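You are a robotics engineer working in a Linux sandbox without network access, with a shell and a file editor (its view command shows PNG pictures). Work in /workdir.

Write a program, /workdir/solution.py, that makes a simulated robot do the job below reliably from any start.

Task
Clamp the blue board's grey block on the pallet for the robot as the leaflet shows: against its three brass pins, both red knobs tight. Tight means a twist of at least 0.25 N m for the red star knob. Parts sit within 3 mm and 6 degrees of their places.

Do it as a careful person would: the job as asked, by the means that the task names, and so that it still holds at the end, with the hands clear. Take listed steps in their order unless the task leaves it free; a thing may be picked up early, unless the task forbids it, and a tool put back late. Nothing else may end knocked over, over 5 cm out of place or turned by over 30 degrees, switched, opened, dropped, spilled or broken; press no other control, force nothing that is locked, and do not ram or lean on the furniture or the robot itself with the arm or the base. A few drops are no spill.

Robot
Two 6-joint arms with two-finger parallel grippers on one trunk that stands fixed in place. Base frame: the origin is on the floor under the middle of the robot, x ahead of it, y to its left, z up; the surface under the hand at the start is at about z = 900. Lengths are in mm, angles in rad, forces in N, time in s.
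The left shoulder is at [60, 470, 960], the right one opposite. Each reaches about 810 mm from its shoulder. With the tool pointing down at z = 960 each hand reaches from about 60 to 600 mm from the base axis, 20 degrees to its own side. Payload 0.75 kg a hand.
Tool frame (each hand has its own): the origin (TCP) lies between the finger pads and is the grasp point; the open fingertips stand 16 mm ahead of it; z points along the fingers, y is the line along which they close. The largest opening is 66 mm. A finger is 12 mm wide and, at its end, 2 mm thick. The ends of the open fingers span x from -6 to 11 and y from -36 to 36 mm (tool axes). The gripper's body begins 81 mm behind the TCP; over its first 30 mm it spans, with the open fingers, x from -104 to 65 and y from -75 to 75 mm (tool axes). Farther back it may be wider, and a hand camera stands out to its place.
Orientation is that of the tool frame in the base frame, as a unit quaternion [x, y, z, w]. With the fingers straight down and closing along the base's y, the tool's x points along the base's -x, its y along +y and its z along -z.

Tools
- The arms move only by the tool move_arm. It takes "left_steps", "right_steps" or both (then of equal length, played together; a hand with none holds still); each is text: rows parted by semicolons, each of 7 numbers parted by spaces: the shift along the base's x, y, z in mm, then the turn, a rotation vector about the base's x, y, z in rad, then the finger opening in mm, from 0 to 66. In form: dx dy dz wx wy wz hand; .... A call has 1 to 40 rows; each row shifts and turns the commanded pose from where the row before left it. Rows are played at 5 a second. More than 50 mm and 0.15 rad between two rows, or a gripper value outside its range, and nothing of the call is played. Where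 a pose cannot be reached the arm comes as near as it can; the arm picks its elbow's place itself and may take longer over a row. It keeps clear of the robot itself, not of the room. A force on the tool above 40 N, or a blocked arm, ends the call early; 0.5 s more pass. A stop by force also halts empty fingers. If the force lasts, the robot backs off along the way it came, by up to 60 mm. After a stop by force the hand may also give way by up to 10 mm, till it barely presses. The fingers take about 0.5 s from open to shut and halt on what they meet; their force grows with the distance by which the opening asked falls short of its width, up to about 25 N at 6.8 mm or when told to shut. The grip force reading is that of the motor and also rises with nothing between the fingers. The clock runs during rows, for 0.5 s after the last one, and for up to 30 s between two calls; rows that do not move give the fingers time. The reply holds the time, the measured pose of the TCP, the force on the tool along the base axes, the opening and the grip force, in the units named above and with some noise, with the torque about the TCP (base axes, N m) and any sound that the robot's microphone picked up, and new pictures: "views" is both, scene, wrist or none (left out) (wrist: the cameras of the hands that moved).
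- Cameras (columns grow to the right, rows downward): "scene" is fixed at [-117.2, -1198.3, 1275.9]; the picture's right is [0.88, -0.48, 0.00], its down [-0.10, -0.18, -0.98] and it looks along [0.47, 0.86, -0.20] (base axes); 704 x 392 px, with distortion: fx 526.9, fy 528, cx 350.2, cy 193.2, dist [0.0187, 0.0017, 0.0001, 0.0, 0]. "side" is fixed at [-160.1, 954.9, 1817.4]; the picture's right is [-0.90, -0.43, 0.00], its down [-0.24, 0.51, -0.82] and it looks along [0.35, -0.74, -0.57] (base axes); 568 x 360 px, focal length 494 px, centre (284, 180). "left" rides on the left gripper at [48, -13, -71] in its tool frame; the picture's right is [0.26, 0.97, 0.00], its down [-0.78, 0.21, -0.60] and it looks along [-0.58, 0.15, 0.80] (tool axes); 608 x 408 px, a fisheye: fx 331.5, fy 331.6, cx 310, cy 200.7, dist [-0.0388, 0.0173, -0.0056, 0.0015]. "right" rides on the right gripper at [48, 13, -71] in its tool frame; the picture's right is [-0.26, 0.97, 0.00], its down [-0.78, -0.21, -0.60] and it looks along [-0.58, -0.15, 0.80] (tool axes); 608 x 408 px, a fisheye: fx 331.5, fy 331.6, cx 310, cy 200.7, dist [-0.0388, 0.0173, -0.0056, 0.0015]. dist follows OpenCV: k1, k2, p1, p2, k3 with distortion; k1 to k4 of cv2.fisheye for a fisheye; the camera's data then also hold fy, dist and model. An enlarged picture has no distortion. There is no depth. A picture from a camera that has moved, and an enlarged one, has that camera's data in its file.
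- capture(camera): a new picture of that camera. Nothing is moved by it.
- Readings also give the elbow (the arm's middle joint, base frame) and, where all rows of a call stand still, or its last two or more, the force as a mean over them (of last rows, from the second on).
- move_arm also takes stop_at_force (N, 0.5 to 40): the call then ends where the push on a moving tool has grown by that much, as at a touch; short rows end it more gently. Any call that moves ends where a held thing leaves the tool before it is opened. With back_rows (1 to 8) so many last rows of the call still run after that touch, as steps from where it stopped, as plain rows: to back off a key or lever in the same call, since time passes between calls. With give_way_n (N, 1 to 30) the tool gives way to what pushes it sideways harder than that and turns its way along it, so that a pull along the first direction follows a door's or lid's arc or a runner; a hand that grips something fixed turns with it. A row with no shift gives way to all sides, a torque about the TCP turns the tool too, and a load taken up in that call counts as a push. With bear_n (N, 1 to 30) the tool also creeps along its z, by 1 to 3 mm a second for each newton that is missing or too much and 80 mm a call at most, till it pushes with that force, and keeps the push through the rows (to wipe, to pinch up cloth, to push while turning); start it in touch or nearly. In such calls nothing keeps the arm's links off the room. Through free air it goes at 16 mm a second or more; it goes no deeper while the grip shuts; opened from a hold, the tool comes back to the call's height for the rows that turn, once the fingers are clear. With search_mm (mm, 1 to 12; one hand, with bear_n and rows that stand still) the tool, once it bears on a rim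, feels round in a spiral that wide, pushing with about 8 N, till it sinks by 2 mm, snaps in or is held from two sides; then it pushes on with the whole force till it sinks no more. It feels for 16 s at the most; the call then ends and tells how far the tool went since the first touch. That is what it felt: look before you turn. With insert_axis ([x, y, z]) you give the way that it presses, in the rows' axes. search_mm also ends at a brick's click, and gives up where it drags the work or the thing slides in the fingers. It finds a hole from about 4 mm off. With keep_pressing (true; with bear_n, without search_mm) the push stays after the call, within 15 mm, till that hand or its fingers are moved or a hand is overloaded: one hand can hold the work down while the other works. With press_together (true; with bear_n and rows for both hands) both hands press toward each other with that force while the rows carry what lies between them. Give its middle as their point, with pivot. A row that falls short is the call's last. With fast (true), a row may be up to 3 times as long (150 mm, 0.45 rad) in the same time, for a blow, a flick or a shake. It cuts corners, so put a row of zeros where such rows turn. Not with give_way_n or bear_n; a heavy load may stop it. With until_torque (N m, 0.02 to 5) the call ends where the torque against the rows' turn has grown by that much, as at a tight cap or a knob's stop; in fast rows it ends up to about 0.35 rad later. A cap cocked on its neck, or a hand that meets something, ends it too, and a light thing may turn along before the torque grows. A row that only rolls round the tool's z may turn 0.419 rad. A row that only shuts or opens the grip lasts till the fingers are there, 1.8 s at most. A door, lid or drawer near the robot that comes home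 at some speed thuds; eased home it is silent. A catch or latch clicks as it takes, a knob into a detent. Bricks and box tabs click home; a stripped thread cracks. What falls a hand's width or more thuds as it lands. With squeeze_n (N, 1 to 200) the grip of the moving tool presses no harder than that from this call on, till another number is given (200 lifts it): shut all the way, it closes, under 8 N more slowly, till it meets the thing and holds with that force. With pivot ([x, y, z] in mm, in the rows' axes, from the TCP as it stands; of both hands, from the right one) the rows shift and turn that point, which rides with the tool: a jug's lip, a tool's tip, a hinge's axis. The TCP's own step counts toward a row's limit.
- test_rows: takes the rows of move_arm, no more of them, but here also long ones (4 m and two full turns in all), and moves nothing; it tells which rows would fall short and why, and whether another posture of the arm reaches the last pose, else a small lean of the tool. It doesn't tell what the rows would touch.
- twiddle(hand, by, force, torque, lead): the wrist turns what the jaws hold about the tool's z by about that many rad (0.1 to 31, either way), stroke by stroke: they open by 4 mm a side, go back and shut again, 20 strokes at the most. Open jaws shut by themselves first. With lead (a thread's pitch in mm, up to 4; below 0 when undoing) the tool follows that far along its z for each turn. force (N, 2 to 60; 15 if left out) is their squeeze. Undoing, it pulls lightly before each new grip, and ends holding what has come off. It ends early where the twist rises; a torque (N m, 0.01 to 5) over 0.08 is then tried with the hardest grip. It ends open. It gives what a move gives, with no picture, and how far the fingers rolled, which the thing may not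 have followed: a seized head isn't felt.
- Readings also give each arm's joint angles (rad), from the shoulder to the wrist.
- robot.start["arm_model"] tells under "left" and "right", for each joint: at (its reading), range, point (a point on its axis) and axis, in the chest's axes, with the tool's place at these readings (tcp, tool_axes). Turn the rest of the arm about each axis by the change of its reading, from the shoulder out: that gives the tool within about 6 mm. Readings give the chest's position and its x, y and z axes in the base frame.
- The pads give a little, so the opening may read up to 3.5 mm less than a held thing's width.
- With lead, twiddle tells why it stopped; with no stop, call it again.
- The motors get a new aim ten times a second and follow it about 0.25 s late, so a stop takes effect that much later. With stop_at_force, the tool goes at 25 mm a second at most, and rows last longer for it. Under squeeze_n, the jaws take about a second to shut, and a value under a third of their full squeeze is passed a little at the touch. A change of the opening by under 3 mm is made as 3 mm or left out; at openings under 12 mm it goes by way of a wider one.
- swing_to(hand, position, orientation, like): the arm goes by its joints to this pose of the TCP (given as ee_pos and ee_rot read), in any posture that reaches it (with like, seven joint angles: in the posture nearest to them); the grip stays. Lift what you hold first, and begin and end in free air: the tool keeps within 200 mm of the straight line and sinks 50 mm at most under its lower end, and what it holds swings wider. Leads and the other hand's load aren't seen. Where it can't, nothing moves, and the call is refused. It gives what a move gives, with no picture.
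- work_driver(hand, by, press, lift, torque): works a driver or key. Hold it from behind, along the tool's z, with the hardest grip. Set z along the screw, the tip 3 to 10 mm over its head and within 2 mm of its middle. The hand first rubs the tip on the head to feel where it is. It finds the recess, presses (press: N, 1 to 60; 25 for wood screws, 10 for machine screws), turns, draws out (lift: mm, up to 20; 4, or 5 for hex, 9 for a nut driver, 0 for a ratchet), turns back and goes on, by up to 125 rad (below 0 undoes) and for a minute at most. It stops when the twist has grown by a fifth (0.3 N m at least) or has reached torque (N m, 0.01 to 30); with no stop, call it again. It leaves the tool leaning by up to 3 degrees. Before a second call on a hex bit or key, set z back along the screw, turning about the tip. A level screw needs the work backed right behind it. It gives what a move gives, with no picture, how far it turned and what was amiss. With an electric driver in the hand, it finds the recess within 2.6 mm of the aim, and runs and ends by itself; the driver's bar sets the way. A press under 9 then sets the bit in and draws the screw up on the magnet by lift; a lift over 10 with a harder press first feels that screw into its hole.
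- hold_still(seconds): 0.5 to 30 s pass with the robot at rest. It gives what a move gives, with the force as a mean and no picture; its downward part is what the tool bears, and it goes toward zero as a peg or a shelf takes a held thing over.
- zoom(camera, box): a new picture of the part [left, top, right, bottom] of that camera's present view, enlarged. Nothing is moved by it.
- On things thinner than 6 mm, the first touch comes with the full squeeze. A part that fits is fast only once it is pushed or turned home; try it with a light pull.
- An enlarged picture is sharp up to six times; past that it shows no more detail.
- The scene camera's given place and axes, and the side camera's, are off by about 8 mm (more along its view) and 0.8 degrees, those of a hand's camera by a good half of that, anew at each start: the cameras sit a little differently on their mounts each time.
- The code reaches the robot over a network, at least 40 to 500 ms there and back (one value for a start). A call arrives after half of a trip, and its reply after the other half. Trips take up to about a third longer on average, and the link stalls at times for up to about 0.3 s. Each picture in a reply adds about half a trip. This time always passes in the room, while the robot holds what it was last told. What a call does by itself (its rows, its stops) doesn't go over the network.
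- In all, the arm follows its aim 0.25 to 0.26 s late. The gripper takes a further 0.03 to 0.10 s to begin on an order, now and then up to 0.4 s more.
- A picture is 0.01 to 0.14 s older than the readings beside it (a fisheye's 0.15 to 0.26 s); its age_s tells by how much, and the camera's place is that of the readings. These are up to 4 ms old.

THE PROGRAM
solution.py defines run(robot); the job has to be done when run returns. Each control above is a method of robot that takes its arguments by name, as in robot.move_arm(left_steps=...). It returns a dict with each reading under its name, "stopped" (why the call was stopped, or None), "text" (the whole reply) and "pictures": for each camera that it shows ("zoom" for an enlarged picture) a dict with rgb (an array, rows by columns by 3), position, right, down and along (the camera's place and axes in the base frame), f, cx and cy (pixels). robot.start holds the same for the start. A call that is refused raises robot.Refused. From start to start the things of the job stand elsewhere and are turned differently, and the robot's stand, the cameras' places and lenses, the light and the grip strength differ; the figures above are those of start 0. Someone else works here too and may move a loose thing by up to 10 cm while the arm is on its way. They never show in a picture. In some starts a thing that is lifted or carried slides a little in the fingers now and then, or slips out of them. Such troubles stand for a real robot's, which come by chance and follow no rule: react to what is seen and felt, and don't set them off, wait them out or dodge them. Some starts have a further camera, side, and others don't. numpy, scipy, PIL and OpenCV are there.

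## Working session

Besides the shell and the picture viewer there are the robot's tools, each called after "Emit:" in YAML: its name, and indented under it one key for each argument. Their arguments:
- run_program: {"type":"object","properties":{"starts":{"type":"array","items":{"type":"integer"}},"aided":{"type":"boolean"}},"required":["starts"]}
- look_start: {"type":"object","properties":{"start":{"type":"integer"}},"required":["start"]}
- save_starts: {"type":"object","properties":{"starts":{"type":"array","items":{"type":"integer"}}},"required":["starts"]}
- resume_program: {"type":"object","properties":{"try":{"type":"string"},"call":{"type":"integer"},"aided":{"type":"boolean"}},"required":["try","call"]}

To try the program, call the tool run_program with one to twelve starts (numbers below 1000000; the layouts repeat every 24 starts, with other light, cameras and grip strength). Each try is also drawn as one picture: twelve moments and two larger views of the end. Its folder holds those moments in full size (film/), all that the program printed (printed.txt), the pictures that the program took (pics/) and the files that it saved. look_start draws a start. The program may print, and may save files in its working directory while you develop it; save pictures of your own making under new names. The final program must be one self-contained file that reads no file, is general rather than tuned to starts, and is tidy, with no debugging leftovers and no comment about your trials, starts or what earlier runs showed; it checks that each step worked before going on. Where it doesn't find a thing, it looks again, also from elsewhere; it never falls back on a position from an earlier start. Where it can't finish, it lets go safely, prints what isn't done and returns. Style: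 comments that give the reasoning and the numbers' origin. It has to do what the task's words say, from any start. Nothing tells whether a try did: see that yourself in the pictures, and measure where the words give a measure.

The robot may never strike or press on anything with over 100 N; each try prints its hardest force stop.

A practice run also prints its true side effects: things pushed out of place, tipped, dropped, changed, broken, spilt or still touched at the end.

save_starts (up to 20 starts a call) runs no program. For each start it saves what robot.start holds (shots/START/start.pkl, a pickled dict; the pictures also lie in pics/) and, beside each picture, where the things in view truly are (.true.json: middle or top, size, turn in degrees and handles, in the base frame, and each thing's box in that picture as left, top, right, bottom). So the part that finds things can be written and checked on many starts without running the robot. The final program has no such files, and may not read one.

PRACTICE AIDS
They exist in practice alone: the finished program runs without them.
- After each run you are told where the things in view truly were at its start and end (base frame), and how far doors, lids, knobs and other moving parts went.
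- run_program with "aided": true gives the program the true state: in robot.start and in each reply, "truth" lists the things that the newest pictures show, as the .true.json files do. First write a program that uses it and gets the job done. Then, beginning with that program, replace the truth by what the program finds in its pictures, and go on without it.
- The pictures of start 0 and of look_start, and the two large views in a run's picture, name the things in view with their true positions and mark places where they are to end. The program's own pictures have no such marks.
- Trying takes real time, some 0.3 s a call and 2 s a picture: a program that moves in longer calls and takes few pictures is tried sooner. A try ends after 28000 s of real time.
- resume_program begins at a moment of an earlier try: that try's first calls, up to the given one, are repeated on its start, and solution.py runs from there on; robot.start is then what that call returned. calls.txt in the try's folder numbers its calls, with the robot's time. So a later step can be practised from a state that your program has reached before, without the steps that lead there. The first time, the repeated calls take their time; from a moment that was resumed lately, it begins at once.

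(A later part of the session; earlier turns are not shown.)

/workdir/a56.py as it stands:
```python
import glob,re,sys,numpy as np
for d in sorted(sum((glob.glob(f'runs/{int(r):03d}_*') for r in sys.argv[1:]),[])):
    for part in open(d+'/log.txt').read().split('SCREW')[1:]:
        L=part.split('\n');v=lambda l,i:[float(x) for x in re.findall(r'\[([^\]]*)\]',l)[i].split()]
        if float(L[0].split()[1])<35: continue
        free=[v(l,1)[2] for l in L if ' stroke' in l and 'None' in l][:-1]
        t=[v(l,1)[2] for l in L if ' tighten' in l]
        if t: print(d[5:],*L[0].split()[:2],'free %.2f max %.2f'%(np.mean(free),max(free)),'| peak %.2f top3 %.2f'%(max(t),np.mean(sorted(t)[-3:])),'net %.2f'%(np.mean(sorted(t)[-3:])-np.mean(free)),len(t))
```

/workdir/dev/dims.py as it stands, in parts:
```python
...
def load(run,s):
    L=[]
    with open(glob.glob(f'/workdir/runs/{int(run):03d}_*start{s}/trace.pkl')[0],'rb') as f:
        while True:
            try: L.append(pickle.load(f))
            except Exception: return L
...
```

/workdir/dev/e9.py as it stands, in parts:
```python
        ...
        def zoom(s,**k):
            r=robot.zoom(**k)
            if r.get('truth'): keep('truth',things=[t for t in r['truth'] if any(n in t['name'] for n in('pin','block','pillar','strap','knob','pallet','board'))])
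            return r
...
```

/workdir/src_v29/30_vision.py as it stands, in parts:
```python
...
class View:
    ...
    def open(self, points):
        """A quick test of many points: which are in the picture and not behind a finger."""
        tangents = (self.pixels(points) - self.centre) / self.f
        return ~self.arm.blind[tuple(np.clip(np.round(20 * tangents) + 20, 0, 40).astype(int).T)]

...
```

Emit:
run_program:
  starts: [101,102,103,104,106,107,108,109,122,129]

```text
start 101: the program ran to its end; ended at 2074 s after 968 calls; force stops 0; side effects: none; picture: runs/035_start101/film.png
truly, at the start (base frame, mm): brass stop pin middle [276.0, -102.0, 919.0], turned -100.0 degrees; brass stop pin middle [330.0, -135.0, 925.0], turned -90.0 degrees; brass stop pin middle [330.0, -185.0, 925.0], turned -90.0 degrees; small grey block middle [390.0, -135.0, 952.0], turned -90.0 degrees; heel pillar middle [291.0, -44.0, 943.0], turned -81.0 degrees; black clamp strap middle [328.0, -295.0, 933.0], turned -90.0 degrees; heel pillar middle [457.0, -45.0, 943.0], turned -59.0 degrees; black clamp strap middle [388.0, -295.0, 933.0], turned -90.0 degrees; red star knob middle [453.0, -240.0, 935.0], turned -90.0 degrees; red star knob middle [453.0, -320.0, 935.0], turned -90.0 degrees; clamp kit board middle [390.0, -210.0, 913.0], turned -90.0 degrees; red T-handle vice wrench middle [599.0, -201.0, 912.0], turned -85.0 degrees; swarf tin middle [590.0, -320.0, 925.0], turned -90.0 degrees; blue shop rag middle [622.0, 418.0, 901.0], its own corners [[506.0, 527.0, 901.0], [512.0, 309.0, 901.0], [732.0, 314.0, 901.0], [726.0, 531.0, 901.0]], 100% lying open; steel pallet middle [460.0, 120.0, 955.0], turned -90.0 degrees
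truly, at the end (base frame, mm): brass stop pin middle [485.0, 98.0, 929.0], turned -95.0 degrees; brass stop pin middle [460.0, 164.0, 929.0], turned -104.0 degrees; brass stop pin middle [485.0, 142.0, 929.0], turned -23.0 degrees; small grey block middle [460.0, 120.0, 956.0], turned -90.0 degrees; heel pillar middle [460.0, 222.0, 956.0], turned 59.0 degrees; black clamp strap middle [459.0, 52.0, 994.0], turned -90.0 degrees; heel pillar middle [460.0, 18.0, 956.0], turned 22.0 degrees; black clamp strap middle [459.0, 188.0, 994.0], turned 90.0 degrees; red star knob middle [460.0, 186.0, 1015.0], turned -95.0 degrees; red star knob middle [460.0, 54.0, 1015.0], turned -111.0 degrees; clamp kit board middle [390.0, -210.0, 913.0], turned -90.0 degrees; paint brush middle [580.0, -510.0, 908.0], turned -82.0 degrees; swarf tin middle [590.0, -320.0, 925.0], turned -90.0 degrees; blue shop rag middle [622.0, 418.0, 901.0], its own corners [[506.0, 527.0, 901.0], [512.0, 309.0, 901.0], [732.0, 314.0, 901.0], [726.0, 531.0, 901.0]], 100% lying open
Setback: the left arm was stopped: stopped in row 5 (left hand): the held thing left the tool; the commanded pose is now the measured one.
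The block is clamped.

start 102: the program ran to its end; ended at 1045 s after 568 calls; force stops 0; side effects: none; picture: runs/035_start102/film.png
truly, at the start (base frame, mm): brass stop pin middle [282.0, 120.0, 919.0], turned -82.0 degrees; brass stop pin middle [278.0, 90.0, 919.0], turned -91.0 degrees; brass stop pin middle [330.0, 15.0, 925.0], turned -90.0 degrees; small grey block middle [390.0, 65.0, 952.0], turned -90.0 degrees; heel pillar middle [298.0, -180.0, 943.0], turned 133.0 degrees; black clamp strap middle [328.0, -95.0, 933.0], turned -90.0 degrees; heel pillar middle [505.0, 156.0, 943.0], turned -133.0 degrees; black clamp strap middle [388.0, -95.0, 933.0], turned -90.0 degrees; red star knob middle [453.0, -40.0, 935.0], turned -90.0 degrees; red star knob middle [453.0, -120.0, 935.0], turned -90.0 degrees; clamp kit board middle [390.0, -10.0, 913.0], turned -90.0 degrees; steel pallet middle [460.0, 320.0, 955.0], turned -90.0 degrees; red T-handle vice wrench middle [599.0, -1.0, 912.0], turned -85.0 degrees; swarf tin middle [590.0, -120.0, 925.0], turned -90.0 degrees; pallet leaflet middle [708.0, 278.0, 1033.0], turned -89.0 degrees
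truly, at the end (base frame, mm): brass stop pin middle [485.0, 298.0, 929.0], turned -34.0 degrees; brass stop pin middle [485.0, 342.0, 929.0], turned -85.0 degrees; brass stop pin middle [460.0, 364.0, 929.0], turned 31.0 degrees; small grey block middle [460.0, 320.0, 956.0], turned -90.0 degrees; heel pillar middle [460.0, 218.0, 956.0], turned -128.0 degrees; black clamp strap middle [460.0, 388.0, 994.0], turned 89.0 degrees; heel pillar middle [460.0, 422.0, 956.0], turned -27.0 degrees; black clamp strap middle [460.0, 252.0, 994.0], turned -89.0 degrees; red star knob middle [460.0, 386.0, 1015.0], turned 23.0 degrees; red star knob middle [460.0, 254.0, 1015.0], turned 38.0 degrees; steel pallet middle [460.0, 320.0, 955.0], turned -90.0 degrees; paint brush middle [580.0, -310.0, 908.0], turned -82.0 degrees
truly, parts that move: red plate lock lever turns from 0 (shut) to 60 (open) degrees: 0 at the start, 0 to 0 on the way, 0 at the end
The block is clamped.

start 103: the program ran to its end; ended at 1342 s after 661 calls; force stops 0; side effects: none; picture: runs/035_start103/film.png
truly, at the start (base frame, mm): brass stop pin middle [341.0, 110.0, 919.0], turned -73.0 degrees; brass stop pin middle [325.0, 21.0, 919.0], turned -12.0 degrees; brass stop pin middle [326.0, -28.0, 919.0], turned -14.0 degrees; small grey block middle [440.0, 15.0, 952.0], turned -90.0 degrees; heel pillar middle [498.0, 128.0, 926.0], turned 117.0 degrees; black clamp strap middle [378.0, -145.0, 933.0], turned -90.0 degrees; heel pillar middle [500.0, 0.0, 952.0], turned -90.0 degrees; black clamp strap middle [438.0, -145.0, 933.0], turned -90.0 degrees; red star knob middle [503.0, -90.0, 935.0], turned -90.0 degrees; red star knob middle [503.0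, -170.0, 935.0], turned -90.0 degrees; clamp kit board middle [440.0, -60.0, 913.0], turned -90.0 degrees; steel pallet middle [510.0, 270.0, 955.0], turned -90.0 degrees; red T-handle vice wrench middle [649.0, -51.0, 912.0], turned -85.0 degrees; swarf tin middle [640.0, -170.0, 925.0], turned -90.0 degrees; pallet leaflet middle [738.0, 227.0, 1033.0], turned -89.0 degrees
truly, at the end (base frame, mm): brass stop pin middle [535.0, 248.0, 929.0], turned -55.0 degrees; brass stop pin middle [535.0, 292.0, 929.0], turned 93.0 degrees; brass stop pin middle [510.0, 315.0, 929.0], turned 119.0 degrees; small grey block middle [510.0, 271.0, 956.0], turned -89.0 degrees; heel pillar middle [509.0, 168.0, 956.0], turned 56.0 degrees; black clamp strap middle [509.0, 203.0, 994.0], turned -89.0 degrees; heel pillar middle [510.0, 372.0, 956.0], turned 170.0 degrees; black clamp strap middle [509.0, 339.0, 994.0], turned 90.0 degrees; red star knob middle [510.0, 336.0, 1015.0], turned 53.0 degrees; red star knob middle [510.0, 204.0, 1015.0], turned -23.0 degrees; steel pallet middle [510.0, 270.0, 955.0], turned -90.0 degrees; paint brush middle [630.0, -360.0, 908.0], turned -82.0 degrees
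truly, parts that move: red plate lock lever turns from 0 (shut) to 60 (open) degrees: 0 at the start, 0 to 0 on the way, 0 at the end; front vice jaw slides from -12 (shut) to 22 (open) mm: 0 at the start, 0 to 0 on the way, 0 at the end
Setback: the right arm was stopped: stopped in row 5 (right hand): the held thing left the tool; the commanded pose is now the measured one.
The block is clamped.

start 104: the program ran to its end; ended at 1532 s after 736 calls; force stops 0; side effects: none; picture: runs/035_start104/film.png
truly, at the start (base frame, mm): brass stop pin middle [288.0, 54.0, 919.0], turned 127.0 degrees; brass stop pin middle [283.0, -80.0, 919.0], turned 88.0 degrees; brass stop pin middle [341.0, -98.0, 925.0], turned -92.0 degrees; small grey block middle [403.0, -50.0, 952.0], turned -92.0 degrees; heel pillar middle [466.0, 64.0, 923.0], turned -7.0 degrees; black clamp strap middle [335.0, -208.0, 933.0], turned -92.0 degrees; heel pillar middle [337.0, 83.0, 911.0], turned -177.0 degrees; black clamp strap middle [395.0, -210.0, 933.0], turned -92.0 degrees; red star knob middle [462.0, -157.0, 935.0], turned -92.0 degrees; red star knob middle [459.0, -237.0, 935.0], turned -92.0 degrees; clamp kit board middle [400.0, -125.0, 913.0], turned -92.0 degrees; steel pallet middle [460.0, 220.0, 955.0], turned -90.0 degrees; red T-handle vice wrench middle [599.0, -101.0, 912.0], turned -85.0 degrees; swarf curl middle [570.0, -220.0, 909.0], turned -99.0 degrees; swarf tin middle [590.0, -220.0, 925.0], turned -90.0 degrees; pallet leaflet middle [720.0, 186.0, 1033.0], turned -88.0 degrees
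truly, at the end (base frame, mm): brass stop pin middle [485.0, 242.0, 929.0], turned -164.0 degrees; brass stop pin middle [485.0, 198.0, 929.0], turned 25.0 degrees; brass stop pin middle [460.0, 265.0, 929.0], turned -124.0 degrees; small grey block middle [460.0, 219.0, 956.0], turned -90.0 degrees; heel pillar middle [460.0, 118.0, 956.0], turned -71.0 degrees; black clamp strap middle [460.0, 288.0, 994.0], turned 90.0 degrees; heel pillar middle [460.0, 322.0, 956.0], turned -64.0 degrees; black clamp strap middle [460.0, 152.0, 994.0], turned -89.0 degrees; red star knob middle [460.0, 286.0, 1015.0], turned -37.0 degrees; red star knob middle [460.0, 154.0, 1015.0], turned 6.0 degrees; steel pallet middle [460.0, 220.0, 955.0], turned -90.0 degrees; paint brush middle [580.0, -410.0, 908.0], turned -82.0 degrees; blue shop rag middle [622.0, 518.0, 901.0], its own corners [[506.0, 627.0, 901.0], [512.0, 409.0, 901.0], [732.0, 414.0, 901.0], [726.0, 631.0, 901.0]], 100% lying open; clamp kit board middle [400.0, -125.0, 913.0], turned -92.0 degrees
truly, parts that move: front vice jaw slides from -12 (shut) to 22 (open) mm: 0 at the start, 0 to 0 on the way, 0 at the end
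Setback: the left hand does not get to its place.
Setback: the left hand does not get to its place.
The block is clamped.

start 106: the program ran to its end; ended at 1417 s after 727 calls; force stops 0; side effects: none; picture: runs/035_start106/film.png
truly, at the start (base frame, mm): brass stop pin middle [310.0, 60.0, 908.0], turned -90.0 degrees; brass stop pin middle [329.0, 30.0, 919.0], turned -69.0 degrees; brass stop pin middle [387.0, -40.0, 925.0], turned -90.0 degrees; small grey block middle [447.0, 10.0, 952.0], turned -90.0 degrees; heel pillar middle [329.0, -114.0, 943.0], turned 115.0 degrees; black clamp strap middle [385.0, -150.0, 933.0], turned -90.0 degrees; heel pillar middle [485.0, 124.0, 925.0], turned 173.0 degrees; black clamp strap middle [445.0, -150.0, 933.0], turned -90.0 degrees; red star knob middle [510.0, -96.0, 935.0], turned -90.0 degrees; red star knob middle [510.0, -176.0, 935.0], turned -90.0 degrees; clamp kit board middle [447.0, -65.0, 913.0], turned -90.0 degrees; steel pallet middle [510.0, 270.0, 955.0], turned -90.0 degrees; red T-handle vice wrench middle [649.0, -51.0, 912.0], turned -85.0 degrees; swarf tin middle [640.0, -170.0, 925.0], turned -90.0 degrees
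truly, at the end (base frame, mm): brass stop pin middle [510.0, 315.0, 929.0], turned -78.0 degrees; brass stop pin middle [535.0, 292.0, 929.0], turned 6.0 degrees; brass stop pin middle [535.0, 248.0, 929.0], turned -154.0 degrees; small grey block middle [509.0, 271.0, 956.0], turned -89.0 degrees; heel pillar middle [510.0, 372.0, 956.0], turned 39.0 degrees; black clamp strap middle [509.0, 203.0, 994.0], turned -90.0 degrees; heel pillar middle [509.0, 168.0, 956.0], turned 124.0 degrees; black clamp strap middle [510.0, 338.0, 994.0], turned 90.0 degrees; red star knob middle [510.0, 336.0, 1015.0], turned -66.0 degrees; red star knob middle [510.0, 204.0, 1015.0], turned 21.0 degrees; steel pallet middle [510.0, 270.0, 955.0], turned -90.0 degrees; paint brush middle [630.0, -360.0, 908.0], turned -82.0 degrees
truly, parts that move: red plate lock lever turns from 0 (shut) to 60 (open) degrees: 0 at the start, 0 to 0 on the way, 0 at the end
The block is clamped.

start 107: the program ran to its end; ended at 1538 s after 867 calls; force stops 0; side effects: none; picture: runs/035_start107/film.png
truly, at the start (base frame, mm): brass stop pin middle [286.0, -109.0, 919.0], turned -173.0 degrees; brass stop pin middle [330.0, -185.0, 925.0], turned -90.0 degrees; brass stop pin middle [330.0, -235.0, 925.0], turned -90.0 degrees; small grey block middle [390.0, -185.0, 952.0], turned -90.0 degrees; heel pillar middle [477.0, -72.0, 926.0], turned 160.0 degrees; black clamp strap middle [328.0, -345.0, 933.0], turned -90.0 degrees; heel pillar middle [504.0, -373.0, 943.0], turned 177.0 degrees; black clamp strap middle [388.0, -345.0, 933.0], turned -90.0 degrees; red star knob middle [453.0, -290.0, 935.0], turned -90.0 degrees; red star knob middle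 [453.0, -370.0, 935.0], turned -90.0 degrees; clamp kit board middle [390.0, -260.0, 913.0], turned -90.0 degrees; red T-handle vice wrench middle [599.0, -251.0, 912.0], turned -85.0 degrees; swarf tin middle [590.0, -370.0, 925.0], turned -90.0 degrees; blue shop rag middle [622.0, 368.0, 901.0], its own corners [[506.0, 477.0, 901.0], [512.0, 259.0, 901.0], [732.0, 264.0, 901.0], [726.0, 481.0, 901.0]], 100% lying open
truly, at the end (base frame, mm): brass stop pin middle [486.0, 91.0, 929.0], turned -149.0 degrees; brass stop pin middle [460.0, 114.0, 929.0], turned -119.0 degrees; brass stop pin middle [485.0, 47.0, 929.0], turned -39.0 degrees; small grey block middle [460.0, 70.0, 956.0], turned -91.0 degrees; heel pillar middle [460.0, -32.0, 956.0], turned 169.0 degrees; black clamp strap middle [459.0, 1.0, 994.0], turned -90.0 degrees; heel pillar middle [460.0, 172.0, 956.0], turned -97.0 degrees; black clamp strap middle [460.0, 138.0, 994.0], turned 90.0 degrees; red star knob middle [460.0, 4.0, 1015.0], turned -57.0 degrees; red star knob middle [460.0, 136.0, 1015.0], turned 24.0 degrees; clamp kit board middle [390.0, -260.0, 913.0], turned -90.0 degrees; paint brush middle [580.0, -560.0, 908.0], turned -82.0 degrees; swarf tin middle [590.0, -370.0, 925.0], turned -90.0 degrees; swarf curl middle [610.0, -373.0, 909.0], turned -81.0 degrees; red T-handle vice wrench middle [599.0, -251.0, 912.0], turned -85.0 degrees; blue shop rag middle [622.0, 368.0, 901.0], its own corners [[506.0, 477.0, 901.0], [512.0, 259.0, 901.0], [732.0, 264.0, 901.0], [726.0, 481.0, 901.0]], 100% lying open
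truly, parts that move: front vice jaw slides from -12 (shut) to 22 (open) mm: 0 at the start, 0 to 0 on the way, 0 at the end; red plate lock lever turns from 0 (shut) to 60 (open) degrees: 0 at the start, 0 to 0 on the way, 0 at the end
The block is clamped.

start 108: the program ran to its end; ended at 1350 s after 727 calls; force stops 0; side effects: none; picture: runs/035_start108/film.png
truly, at the start (base frame, mm): brass stop pin middle [284.0, 52.0, 919.0], turned -78.0 degrees; brass stop pin middle [330.0, -54.0, 925.0], turned -89.0 degrees; brass stop pin middle [332.0, -104.0, 925.0], turned -89.0 degrees; small grey block middle [390.0, -53.0, 952.0], turned -89.0 degrees; heel pillar middle [437.0, 65.0, 923.0], turned 177.0 degrees; black clamp strap middle [333.0, -214.0, 933.0], turned -89.0 degrees; heel pillar middle [368.0, 51.0, 943.0], turned -50.0 degrees; black clamp strap middle [393.0, -213.0, 933.0], turned -89.0 degrees; red star knob middle [456.0, -156.0, 935.0], turned -89.0 degrees; red star knob middle [458.0, -236.0, 935.0], turned -89.0 degrees; clamp kit board middle [392.0, -128.0, 913.0], turned -89.0 degrees; steel pallet middle [460.0, 220.0, 955.0], turned -90.0 degrees; red T-handle vice wrench middle [599.0, -101.0, 912.0], turned -85.0 degrees; swarf tin middle [590.0, -220.0, 925.0], turned -90.0 degrees; pallet leaflet middle [664.0, 187.0, 1033.0], turned -92.0 degrees
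truly, at the end (base frame, mm): brass stop pin middle [484.0, 242.0, 929.0], turned 10.0 degrees; brass stop pin middle [485.0, 198.0, 929.0], turned -153.0 degrees; brass stop pin middle [459.0, 265.0, 929.0], turned -123.0 degrees; small grey block middle [459.0, 221.0, 956.0], turned -90.0 degrees; heel pillar middle [460.0, 322.0, 956.0], turned 37.0 degrees; black clamp strap middle [459.0, 289.0, 994.0], turned 90.0 degrees; heel pillar middle [459.0, 118.0, 956.0], turned -73.0 degrees; black clamp strap middle [459.0, 153.0, 994.0], turned -90.0 degrees; red star knob middle [459.0, 154.0, 1015.0], turned -53.0 degrees; red star knob middle [459.0, 286.0, 1015.0], turned -38.0 degrees; steel pallet middle [459.0, 220.0, 955.0], turned -90.0 degrees; paint brush middle [580.0, -410.0, 908.0], turned -82.0 degrees; blue shop rag middle [622.0, 518.0, 901.0], its own corners [[506.0, 627.0, 901.0], [512.0, 409.0, 901.0], [732.0, 414.0, 901.0], [726.0, 631.0, 901.0]], 100% lying open; clamp kit board middle [392.0, -128.0, 913.0], turned -89.0 degrees
truly, parts that move: front vice jaw slides from -12 (shut) to 22 (open) mm: 0 at the start, 0 to 0 on the way, 0 at the end
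The block is clamped.

start 109: the program ran to its end; ended at 1495 s after 778 calls; force stops 0; side effects: none; picture: runs/035_start109/film.png
truly, at the start (base frame, mm): brass stop pin middle [311.0, 53.0, 919.0], turned 7.0 degrees; brass stop pin middle [319.0, -71.0, 925.0], turned -86.0 degrees; brass stop pin middle [323.0, -121.0, 925.0], turned -86.0 degrees; small grey block middle [379.0, -67.0, 952.0], turned -86.0 degrees; heel pillar middle [448.0, 49.0, 943.0], turned -37.0 degrees; black clamp strap middle [328.0, -231.0, 933.0], turned -86.0 degrees; heel pillar middle [514.0, -88.0, 925.0], turned -117.0 degrees; black clamp strap middle [388.0, -227.0, 933.0], turned -86.0 degrees; red star knob middle [449.0, -168.0, 935.0], turned -86.0 degrees; red star knob middle [454.0, -248.0, 935.0], turned -86.0 degrees; steel pallet middle [460.0, 220.0, 955.0], turned -90.0 degrees; clamp kit board middle [384.0, -142.0, 913.0], turned -86.0 degrees; red T-handle vice wrench middle [600.0, -101.0, 912.0], turned -85.0 degrees
truly, at the end (base frame, mm): brass stop pin middle [485.0, 242.0, 929.0], turned 91.0 degrees; brass stop pin middle [485.0, 198.0, 929.0], turned -146.0 degrees; brass stop pin middle [460.0, 265.0, 929.0], turned -123.0 degrees; small grey block middle [460.0, 221.0, 956.0], turned -89.0 degrees; heel pillar middle [460.0, 322.0, 956.0], turned -33.0 degrees; black clamp strap middle [460.0, 288.0, 994.0], turned 90.0 degrees; heel pillar middle [460.0, 118.0, 956.0], turned -133.0 degrees; black clamp strap middle [460.0, 152.0, 994.0], turned -90.0 degrees; red star knob middle [460.0, 286.0, 1015.0], turned 21.0 degrees; red star knob middle [460.0, 154.0, 1015.0], turned -7.0 degrees; steel pallet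 middle [460.0, 220.0, 955.0], turned -90.0 degrees; paint brush middle [580.0, -410.0, 908.0], turned -82.0 degrees; blue shop rag middle [622.0, 518.0, 901.0], its own corners [[506.0, 627.0, 901.0], [512.0, 409.0, 901.0], [732.0, 414.0, 901.0], [726.0, 632.0, 901.0]], 100% lying open; clamp kit board middle [384.0, -142.0, 913.0], turned -86.0 degrees
Setback: the right arm was stopped: stopped in row 6 (right hand): the held thing left the tool; the commanded pose is now the measured one.
Setback: the right arm was stopped: stopped in row 6 (right hand): the held thing left the tool; the commanded pose is now the measured one.
Setback: a strap is not in the fingers.
The block is clamped.

start 122: the program ran to its end; ended at 1582 s after 800 calls; force stops 0; side effects: none; picture: runs/035_start122/film.png
truly, at the start (base frame, mm): brass stop pin middle [385.0, 7.0, 919.0], turned 11.0 degrees; brass stop pin middle [332.0, -72.0, 919.0], turned 4.0 degrees; brass stop pin middle [330.0, -176.0, 919.0], turned 55.0 degrees; small grey block middle [440.0, -85.0, 952.0], turned -90.0 degrees; heel pillar middle [500.0, -325.0, 943.0], turned -90.0 degrees; black clamp strap middle [378.0, -245.0, 933.0], turned -90.0 degrees; heel pillar middle [425.0, 2.0, 943.0], turned -40.0 degrees; black clamp strap middle [438.0, -245.0, 933.0], turned -90.0 degrees; red star knob middle [503.0, -190.0, 935.0], turned -90.0 degrees; red star knob middle [503.0, -270.0, 935.0], turned -90.0 degrees; blue shop rag middle [672.0, 468.0, 901.0], its own corners [[556.0, 577.0, 901.0], [562.0, 359.0, 901.0], [782.0, 364.0, 901.0], [776.0, 581.0, 901.0]], 100% lying open; steel pallet middle [510.0, 170.0, 955.0], turned -90.0 degrees
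truly, at the end (base frame, mm): brass stop pin middle [535.0, 148.0, 929.0], turned -25.0 degrees; brass stop pin middle [535.0, 192.0, 929.0], turned 25.0 degrees; brass stop pin middle [510.0, 214.0, 929.0], turned 34.0 degrees; small grey block middle [510.0, 170.0, 956.0], turned 90.0 degrees; heel pillar middle [510.0, 68.0, 956.0], turned -157.0 degrees; black clamp strap middle [510.0, 238.0, 994.0], turned 91.0 degrees; heel pillar middle [510.0, 272.0, 956.0], turned -32.0 degrees; black clamp strap middle [509.0, 102.0, 994.0], turned -90.0 degrees; red star knob middle [510.0, 236.0, 1015.0], turned -66.0 degrees; red star knob middle [510.0, 104.0, 1015.0], turned 153.0 degrees; clamp kit board middle [440.0, -160.0, 913.0], turned -90.0 degrees; paint brush middle [630.0, -460.0, 908.0], turned -82.0 degrees
truly, parts that move: front vice jaw slides from -12 (shut) to 22 (open) mm: 0 at the start, 0 to 0 on the way, 0 at the end; red plate lock lever turns from 0 (shut) to 60 (open) degrees: 0 at the start, 0 to 0 on the way, 0 at the end
The block is clamped.

start 129: the program ran to its end; ended at 1979 s after 1147 calls; force stops 0; side effects: none; picture: runs/035_start129/film.png
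truly, at the start (base frame, mm): brass stop pin middle [386.0, -56.0, 919.0], turned 115.0 degrees; brass stop pin middle [442.0, -245.0, 925.0], turned -91.0 degrees; brass stop pin middle [382.0, -301.0, 919.0], turned 51.0 degrees; small grey block middle [502.0, -246.0, 952.0], turned -91.0 degrees; heel pillar middle [428.0, -126.0, 911.0], turned 179.0 degrees; black clamp strap middle [438.0, -405.0, 933.0], turned -91.0 degrees; heel pillar middle [562.0, -261.0, 952.0], turned -91.0 degrees; black clamp strap middle [498.0, -406.0, 933.0], turned -91.0 degrees; red star knob middle [563.0, -351.0, 935.0], turned -91.0 degrees; red star knob middle [562.0, -431.0, 935.0], turned -91.0 degrees; clamp kit board middle [501.0, -321.0, 913.0], turned -91.0 degrees; red T-handle vice wrench middle [699.0, -301.0, 912.0], turned -85.0 degrees; swarf tin middle [690.0, -420.0, 925.0], turned -90.0 degrees; blue shop rag middle [722.0, 318.0, 901.0], its own corners [[606.0, 426.0, 901.0], [612.0, 209.0, 901.0], [832.0, 214.0, 901.0], [826.0, 431.0, 901.0]], 100% lying open; job card middle [670.0, 650.0, 840.0], turned -94.0 degrees; paint brush middle [680.0, -610.0, 908.0], turned -82.0 degrees
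truly, at the end (base frame, mm): brass stop pin middle [584.0, 44.0, 929.0], turned 158.0 degrees; brass stop pin middle [585.0, 0.0, 929.0], turned 47.0 degrees; brass stop pin middle [558.0, 66.0, 929.0], turned 147.0 degrees; small grey block middle [558.0, 22.0, 956.0], turned 91.0 degrees; heel pillar middle [557.0, 123.0, 956.0], turned 96.0 degrees; black clamp strap middle [559.0, -46.0, 994.0], turned -90.0 degrees; heel pillar middle [560.0, -81.0, 956.0], turned -36.0 degrees; black clamp strap middle [558.0, 89.0, 994.0], turned 91.0 degrees; red star knob middle [560.0, -45.0, 1015.0], turned 50.0 degrees; red star knob middle [558.0, 87.0, 1015.0], turned -79.0 degrees; clamp kit board middle [501.0, -321.0, 913.0], turned -91.0 degrees
truly, parts that move: front vice jaw slides from -12 (shut) to 22 (open) mm: 0 at the start, 0 to 0 on the way, 0 at the end; red plate lock lever turns from 0 (shut) to 60 (open) degrees: 0 at the start, 0 to 0 on the way, 0 at the end
The block is clamped.
```

```bash
cd /workdir; cmp solution.py final_v34.py && echo final; python3 - <<'E'
import glob
from PIL import Image, ImageDraw
S=[101,102,103,104,106,107,108,109,122,129];W=300
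im=Image.new('RGB',(W*5,W*2))
def pics(s): return [f for _,f in sorted((int(f.split('/')[-1].split('_')[0]),f) for f in glob.glob(f'runs/035_start{s}/pics/*zoom.png'))]
for i,s in enumerate(S):
    p=Image.open(pics(s)[-3]).convert('RGB');p.thumbnail((W,W));ImageDraw.Draw(p).text((3,3),str(s),fill='yellow',stroke_width=1,stroke_fill='black');im.paste(p,(i%5*W,i//5*W))
im.save('m.png')
E
for s in 101 103 109; do echo $s; grep -v "move_arm$\|zoom$" runs/035_start$s/calls.txt | grep -vi torque | head -5; done
```

```text
final
101
103
109
```

View /workdir/m.png

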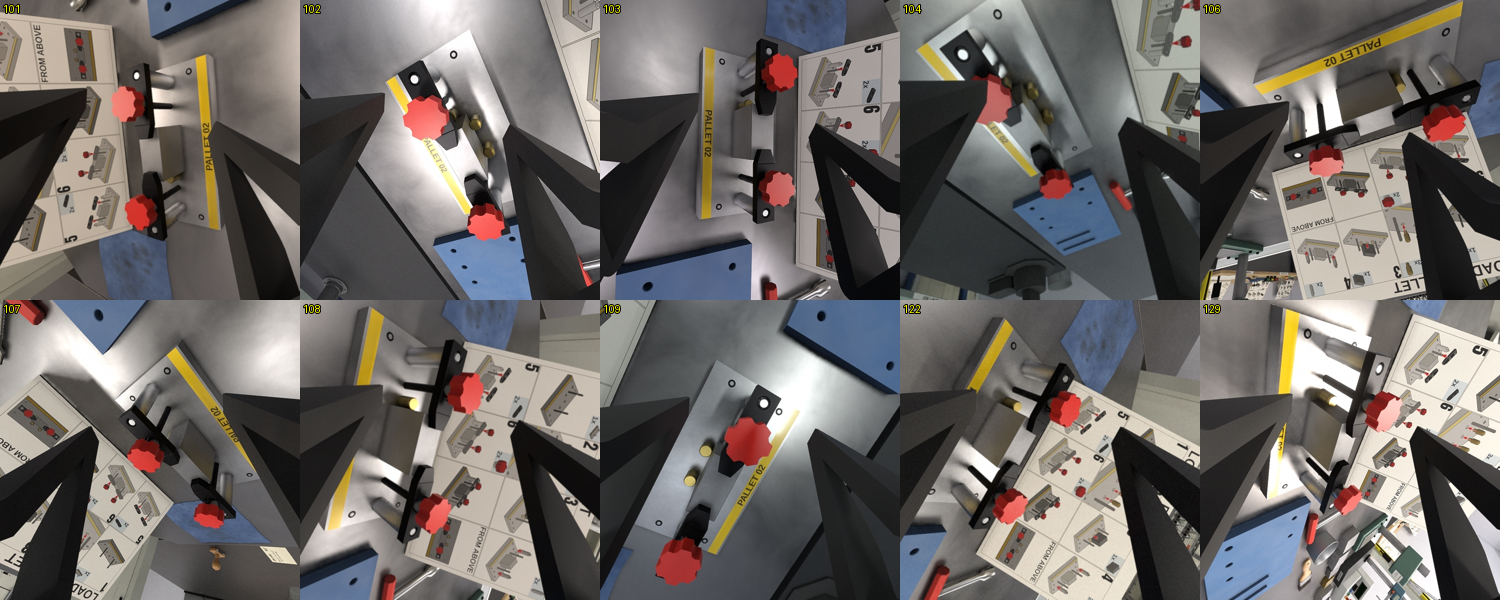

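```bash
cd /workdir; python3 - <<'E'
import glob,json
for s in 101,103,109,104:
    d=f'runs/035_start{s}'
    fs=[f for _,f in sorted((int(f.split('/')[-1].split('_')[0]),f) for f in glob.glob(d+'/pics/*zoom.json'))]
    out='';n=0;i=0
    for l in open(d+'/calls.txt'):
        if 'zoom' in l:
            f=json.load(open(fs[i]));i+=1
            if i==1: f0=f['f']
            out+=(f' {n}@{float(l.split()[1]):.0f}' if n>4 else '')+('w' if abs(f['f']-f0)<.01 else 'C');n=0
        else: n+=1
    print(s,out,'\n')
E
```

```text
101 wwwwwwwwwwwwwwwwwww 15@204wwwww 6@274CwwCCwwCCwC 22@331wwwww 8@396CwC 15@426www 8@481CwCCwC 12@517www 7@554CwC 11@575www 6@618CwC 11@636www 7@673CwwCCwC 15@715wwwwwwwww 12@804Cw 5@818wC 13@837www 8@866CwC 18@894www 8@922CwC 24@957www 8@988CwwC 15@1024www 8@1053CwC 15@1090www 8@1129CwC 13@1152www 7@1196CwC 25@1235www 11@1266CwC 29@1306www 8@1342CwC 12@1365www 8@1401CwC 13@1428www 9@1468w 7@1495w 8@1523w 8@1551w 12@1583w 6@1610w 15@1644wwww 8@1680CwC 14@1709www 6@1739ww 8@1772w 11@1794ww 7@1822w 6@1837w 7@1854w 5@1869w 7@1884www 5@1923w 6@1938w 8@1955w 6@1970w 7@1987w 10@2006w 7@2022w 12@2043wwwww 

103 wwwwwwwwwwwww 8@138CwC 16@166www 8@189CwC 16@216www 8@245CwwC 15@282www 14@311CwC 17@338www 5@365CwwC 15@401www 7@420CwwC 13@448www 8@487CwC 13@509www 8@544CwCCwC 17@577www 7@603CwCCwC 16@633www 8@661CwC 16@692www 9@730w 8@758w 9@787w 7@813w 9@842w 9@870w 17@904wwww 11@951wwwww 8@984CwC 15@1007www 7@1036CwC 13@1061www 7@1088ww 5@1119w 6@1137w 5@1152w 5@1168w 6@1185w 5@1201w 5@1217w 6@1234w 5@1249w 5@1266w 5@1282w 12@1308wwwww 

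109 wwwwwwwwwwwww 8@125CwC 18@150www 9@173CwwC 15@200www 10@223Cw 5@234wC 14@252www 8@279CwwC 18@306www 6@344CwC 20@372www 8@398CwC 20@426wwwww 14@489wwwww 7@542CwC 12@564www 8@604CwC 17@628www 8@658C 6@670wwwww 9@712CwC 9@726www 8@754CwC 22@781www 7@817CwC 11@834www 14@874CwCCwC 17@905www 9@947w 7@974w 8@1000w 9@1028w 9@1055w 7@1082w 18@1115wwww 12@1151CwCCwC 19@1178www 8@1204CwCCwC 13@1231www 10@1258w 5@1275w 5@1292ww 5@1326w 6@1344w 5@1362w 8@1382wwww 14@1460wwwww 

104 wwwwwwwwwwwww 8@129CwC 14@155www 7@181CwC 16@211www 10@235Cw 5@247wC 13@267wwwww 11@310CwwCCwC 14@342wwwww 9@378CwC 17@403www 8@430CwwC 13@461www 8@490ww 9@515ww 11@532CwwC 13@562www 9@605CwC 11@629www 7@670CwC 19@700www 8@732CwC 13@753www 11@787CwC 18@814www 8@854CwC 10@873www 11@914CwC 14@942www 10@989w 7@1016w 9@1046w 7@1073w 7@1100w 8@1128w 14@1158wwww 9@1198CwC 9@1216www 8@1248CwC 15@1278www 9@1324w 8@1352w 8@1380w 7@1407w 8@1435w 7@1462w 13@1492wwwww 
```

```bash
cd /workdir; python3 - <<'E'
import glob
from PIL import Image, ImageDraw
W=165;rows=[(101,204),(101,331),(101,715),(103,951),(109,489),(109,670)]
im=Image.new('RGB',(W*9,W*len(rows)))
for r,(s,t) in enumerate(rows):
    d=f'runs/035_start{s}'
    fs=[f for _,f in sorted((int(f.split('/')[-1].split('_')[0]),f) for f in glob.glob(d+'/pics/*zoom.png'))]
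    ts=[float(l.split()[1]) for l in open(d+'/calls.txt') if 'zoom' in l]
    i=min(range(len(ts)),key=lambda i:abs(ts[i]-t))
    for c,j in enumerate(range(i-2,i+7)):
        p=Image.open(fs[j]).convert('RGB');p.thumbnail((W,W));ImageDraw.Draw(p).text((3,3),f'{s} t{ts[j]:.0f}',fill='yellow',stroke_width=1,stroke_fill='black');im.paste(p,(c*W,r*W))
im.save('m.png')
E
```

```text
(no output)
```

View /workdir/m.png

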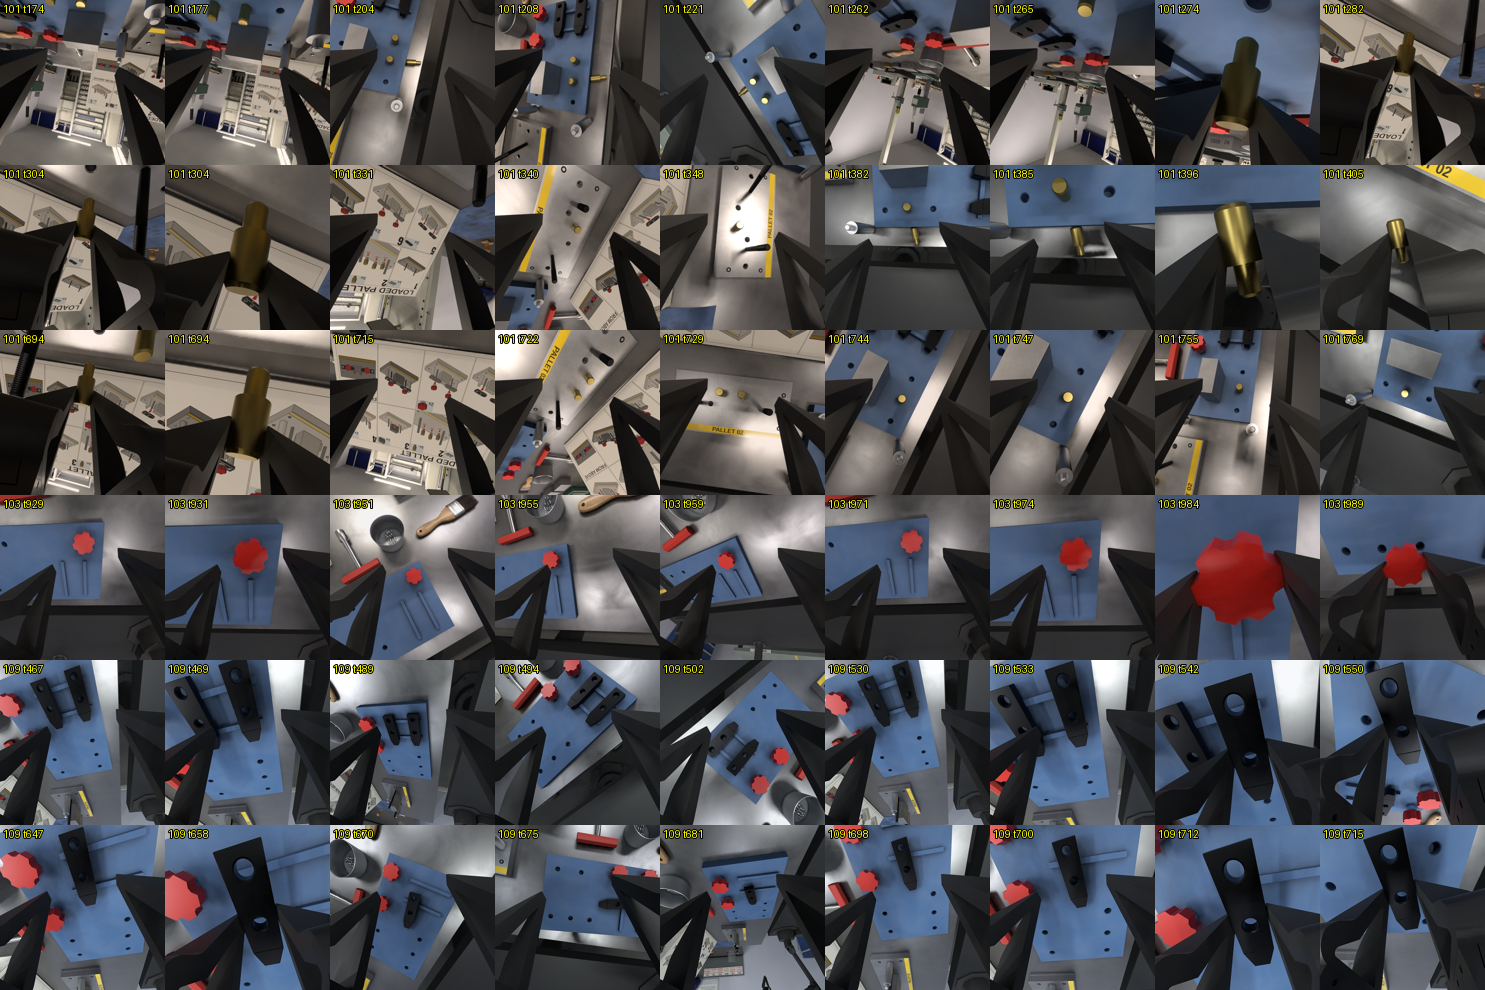

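```bash
cd /workdir; cmp solution.py runs/035_start129/solution.py && echo "same as last run"; grep -n -i "start [0-9]\|trial\|debug\|truth\|earlier run\|TODO\|open(\|import " solution.py; grep -n "print(" solution.py; python3 a56.py 31 2>&1 | tail -8
```

```text
same as last run
10:from collections import namedtuple
11:from contextlib import suppress
12:from copy import copy
13:from functools import cached_property, lru_cache, partial
14:from itertools import permutations
16:import cv2
17:import numpy as np
18:from scipy.spatial.transform import Rotation
1853:                print(f"Setback: {trouble}.")
2029:            print(f"Setback: {trouble}.")
2037:    print(f"Not done: {job.undone()}." if job.undone() else "The block is clamped.")
031_start72 left 45.00 free 0.10 max 0.15 | peak 0.70 top3 0.63 net 0.53 6
031_start72 right 45.00 free 0.10 max 0.15 | peak 0.74 top3 0.59 net 0.48 9
031_start77 left 37.50 free 0.09 max 0.13 | peak 0.64 top3 0.62 net 0.52 12
```

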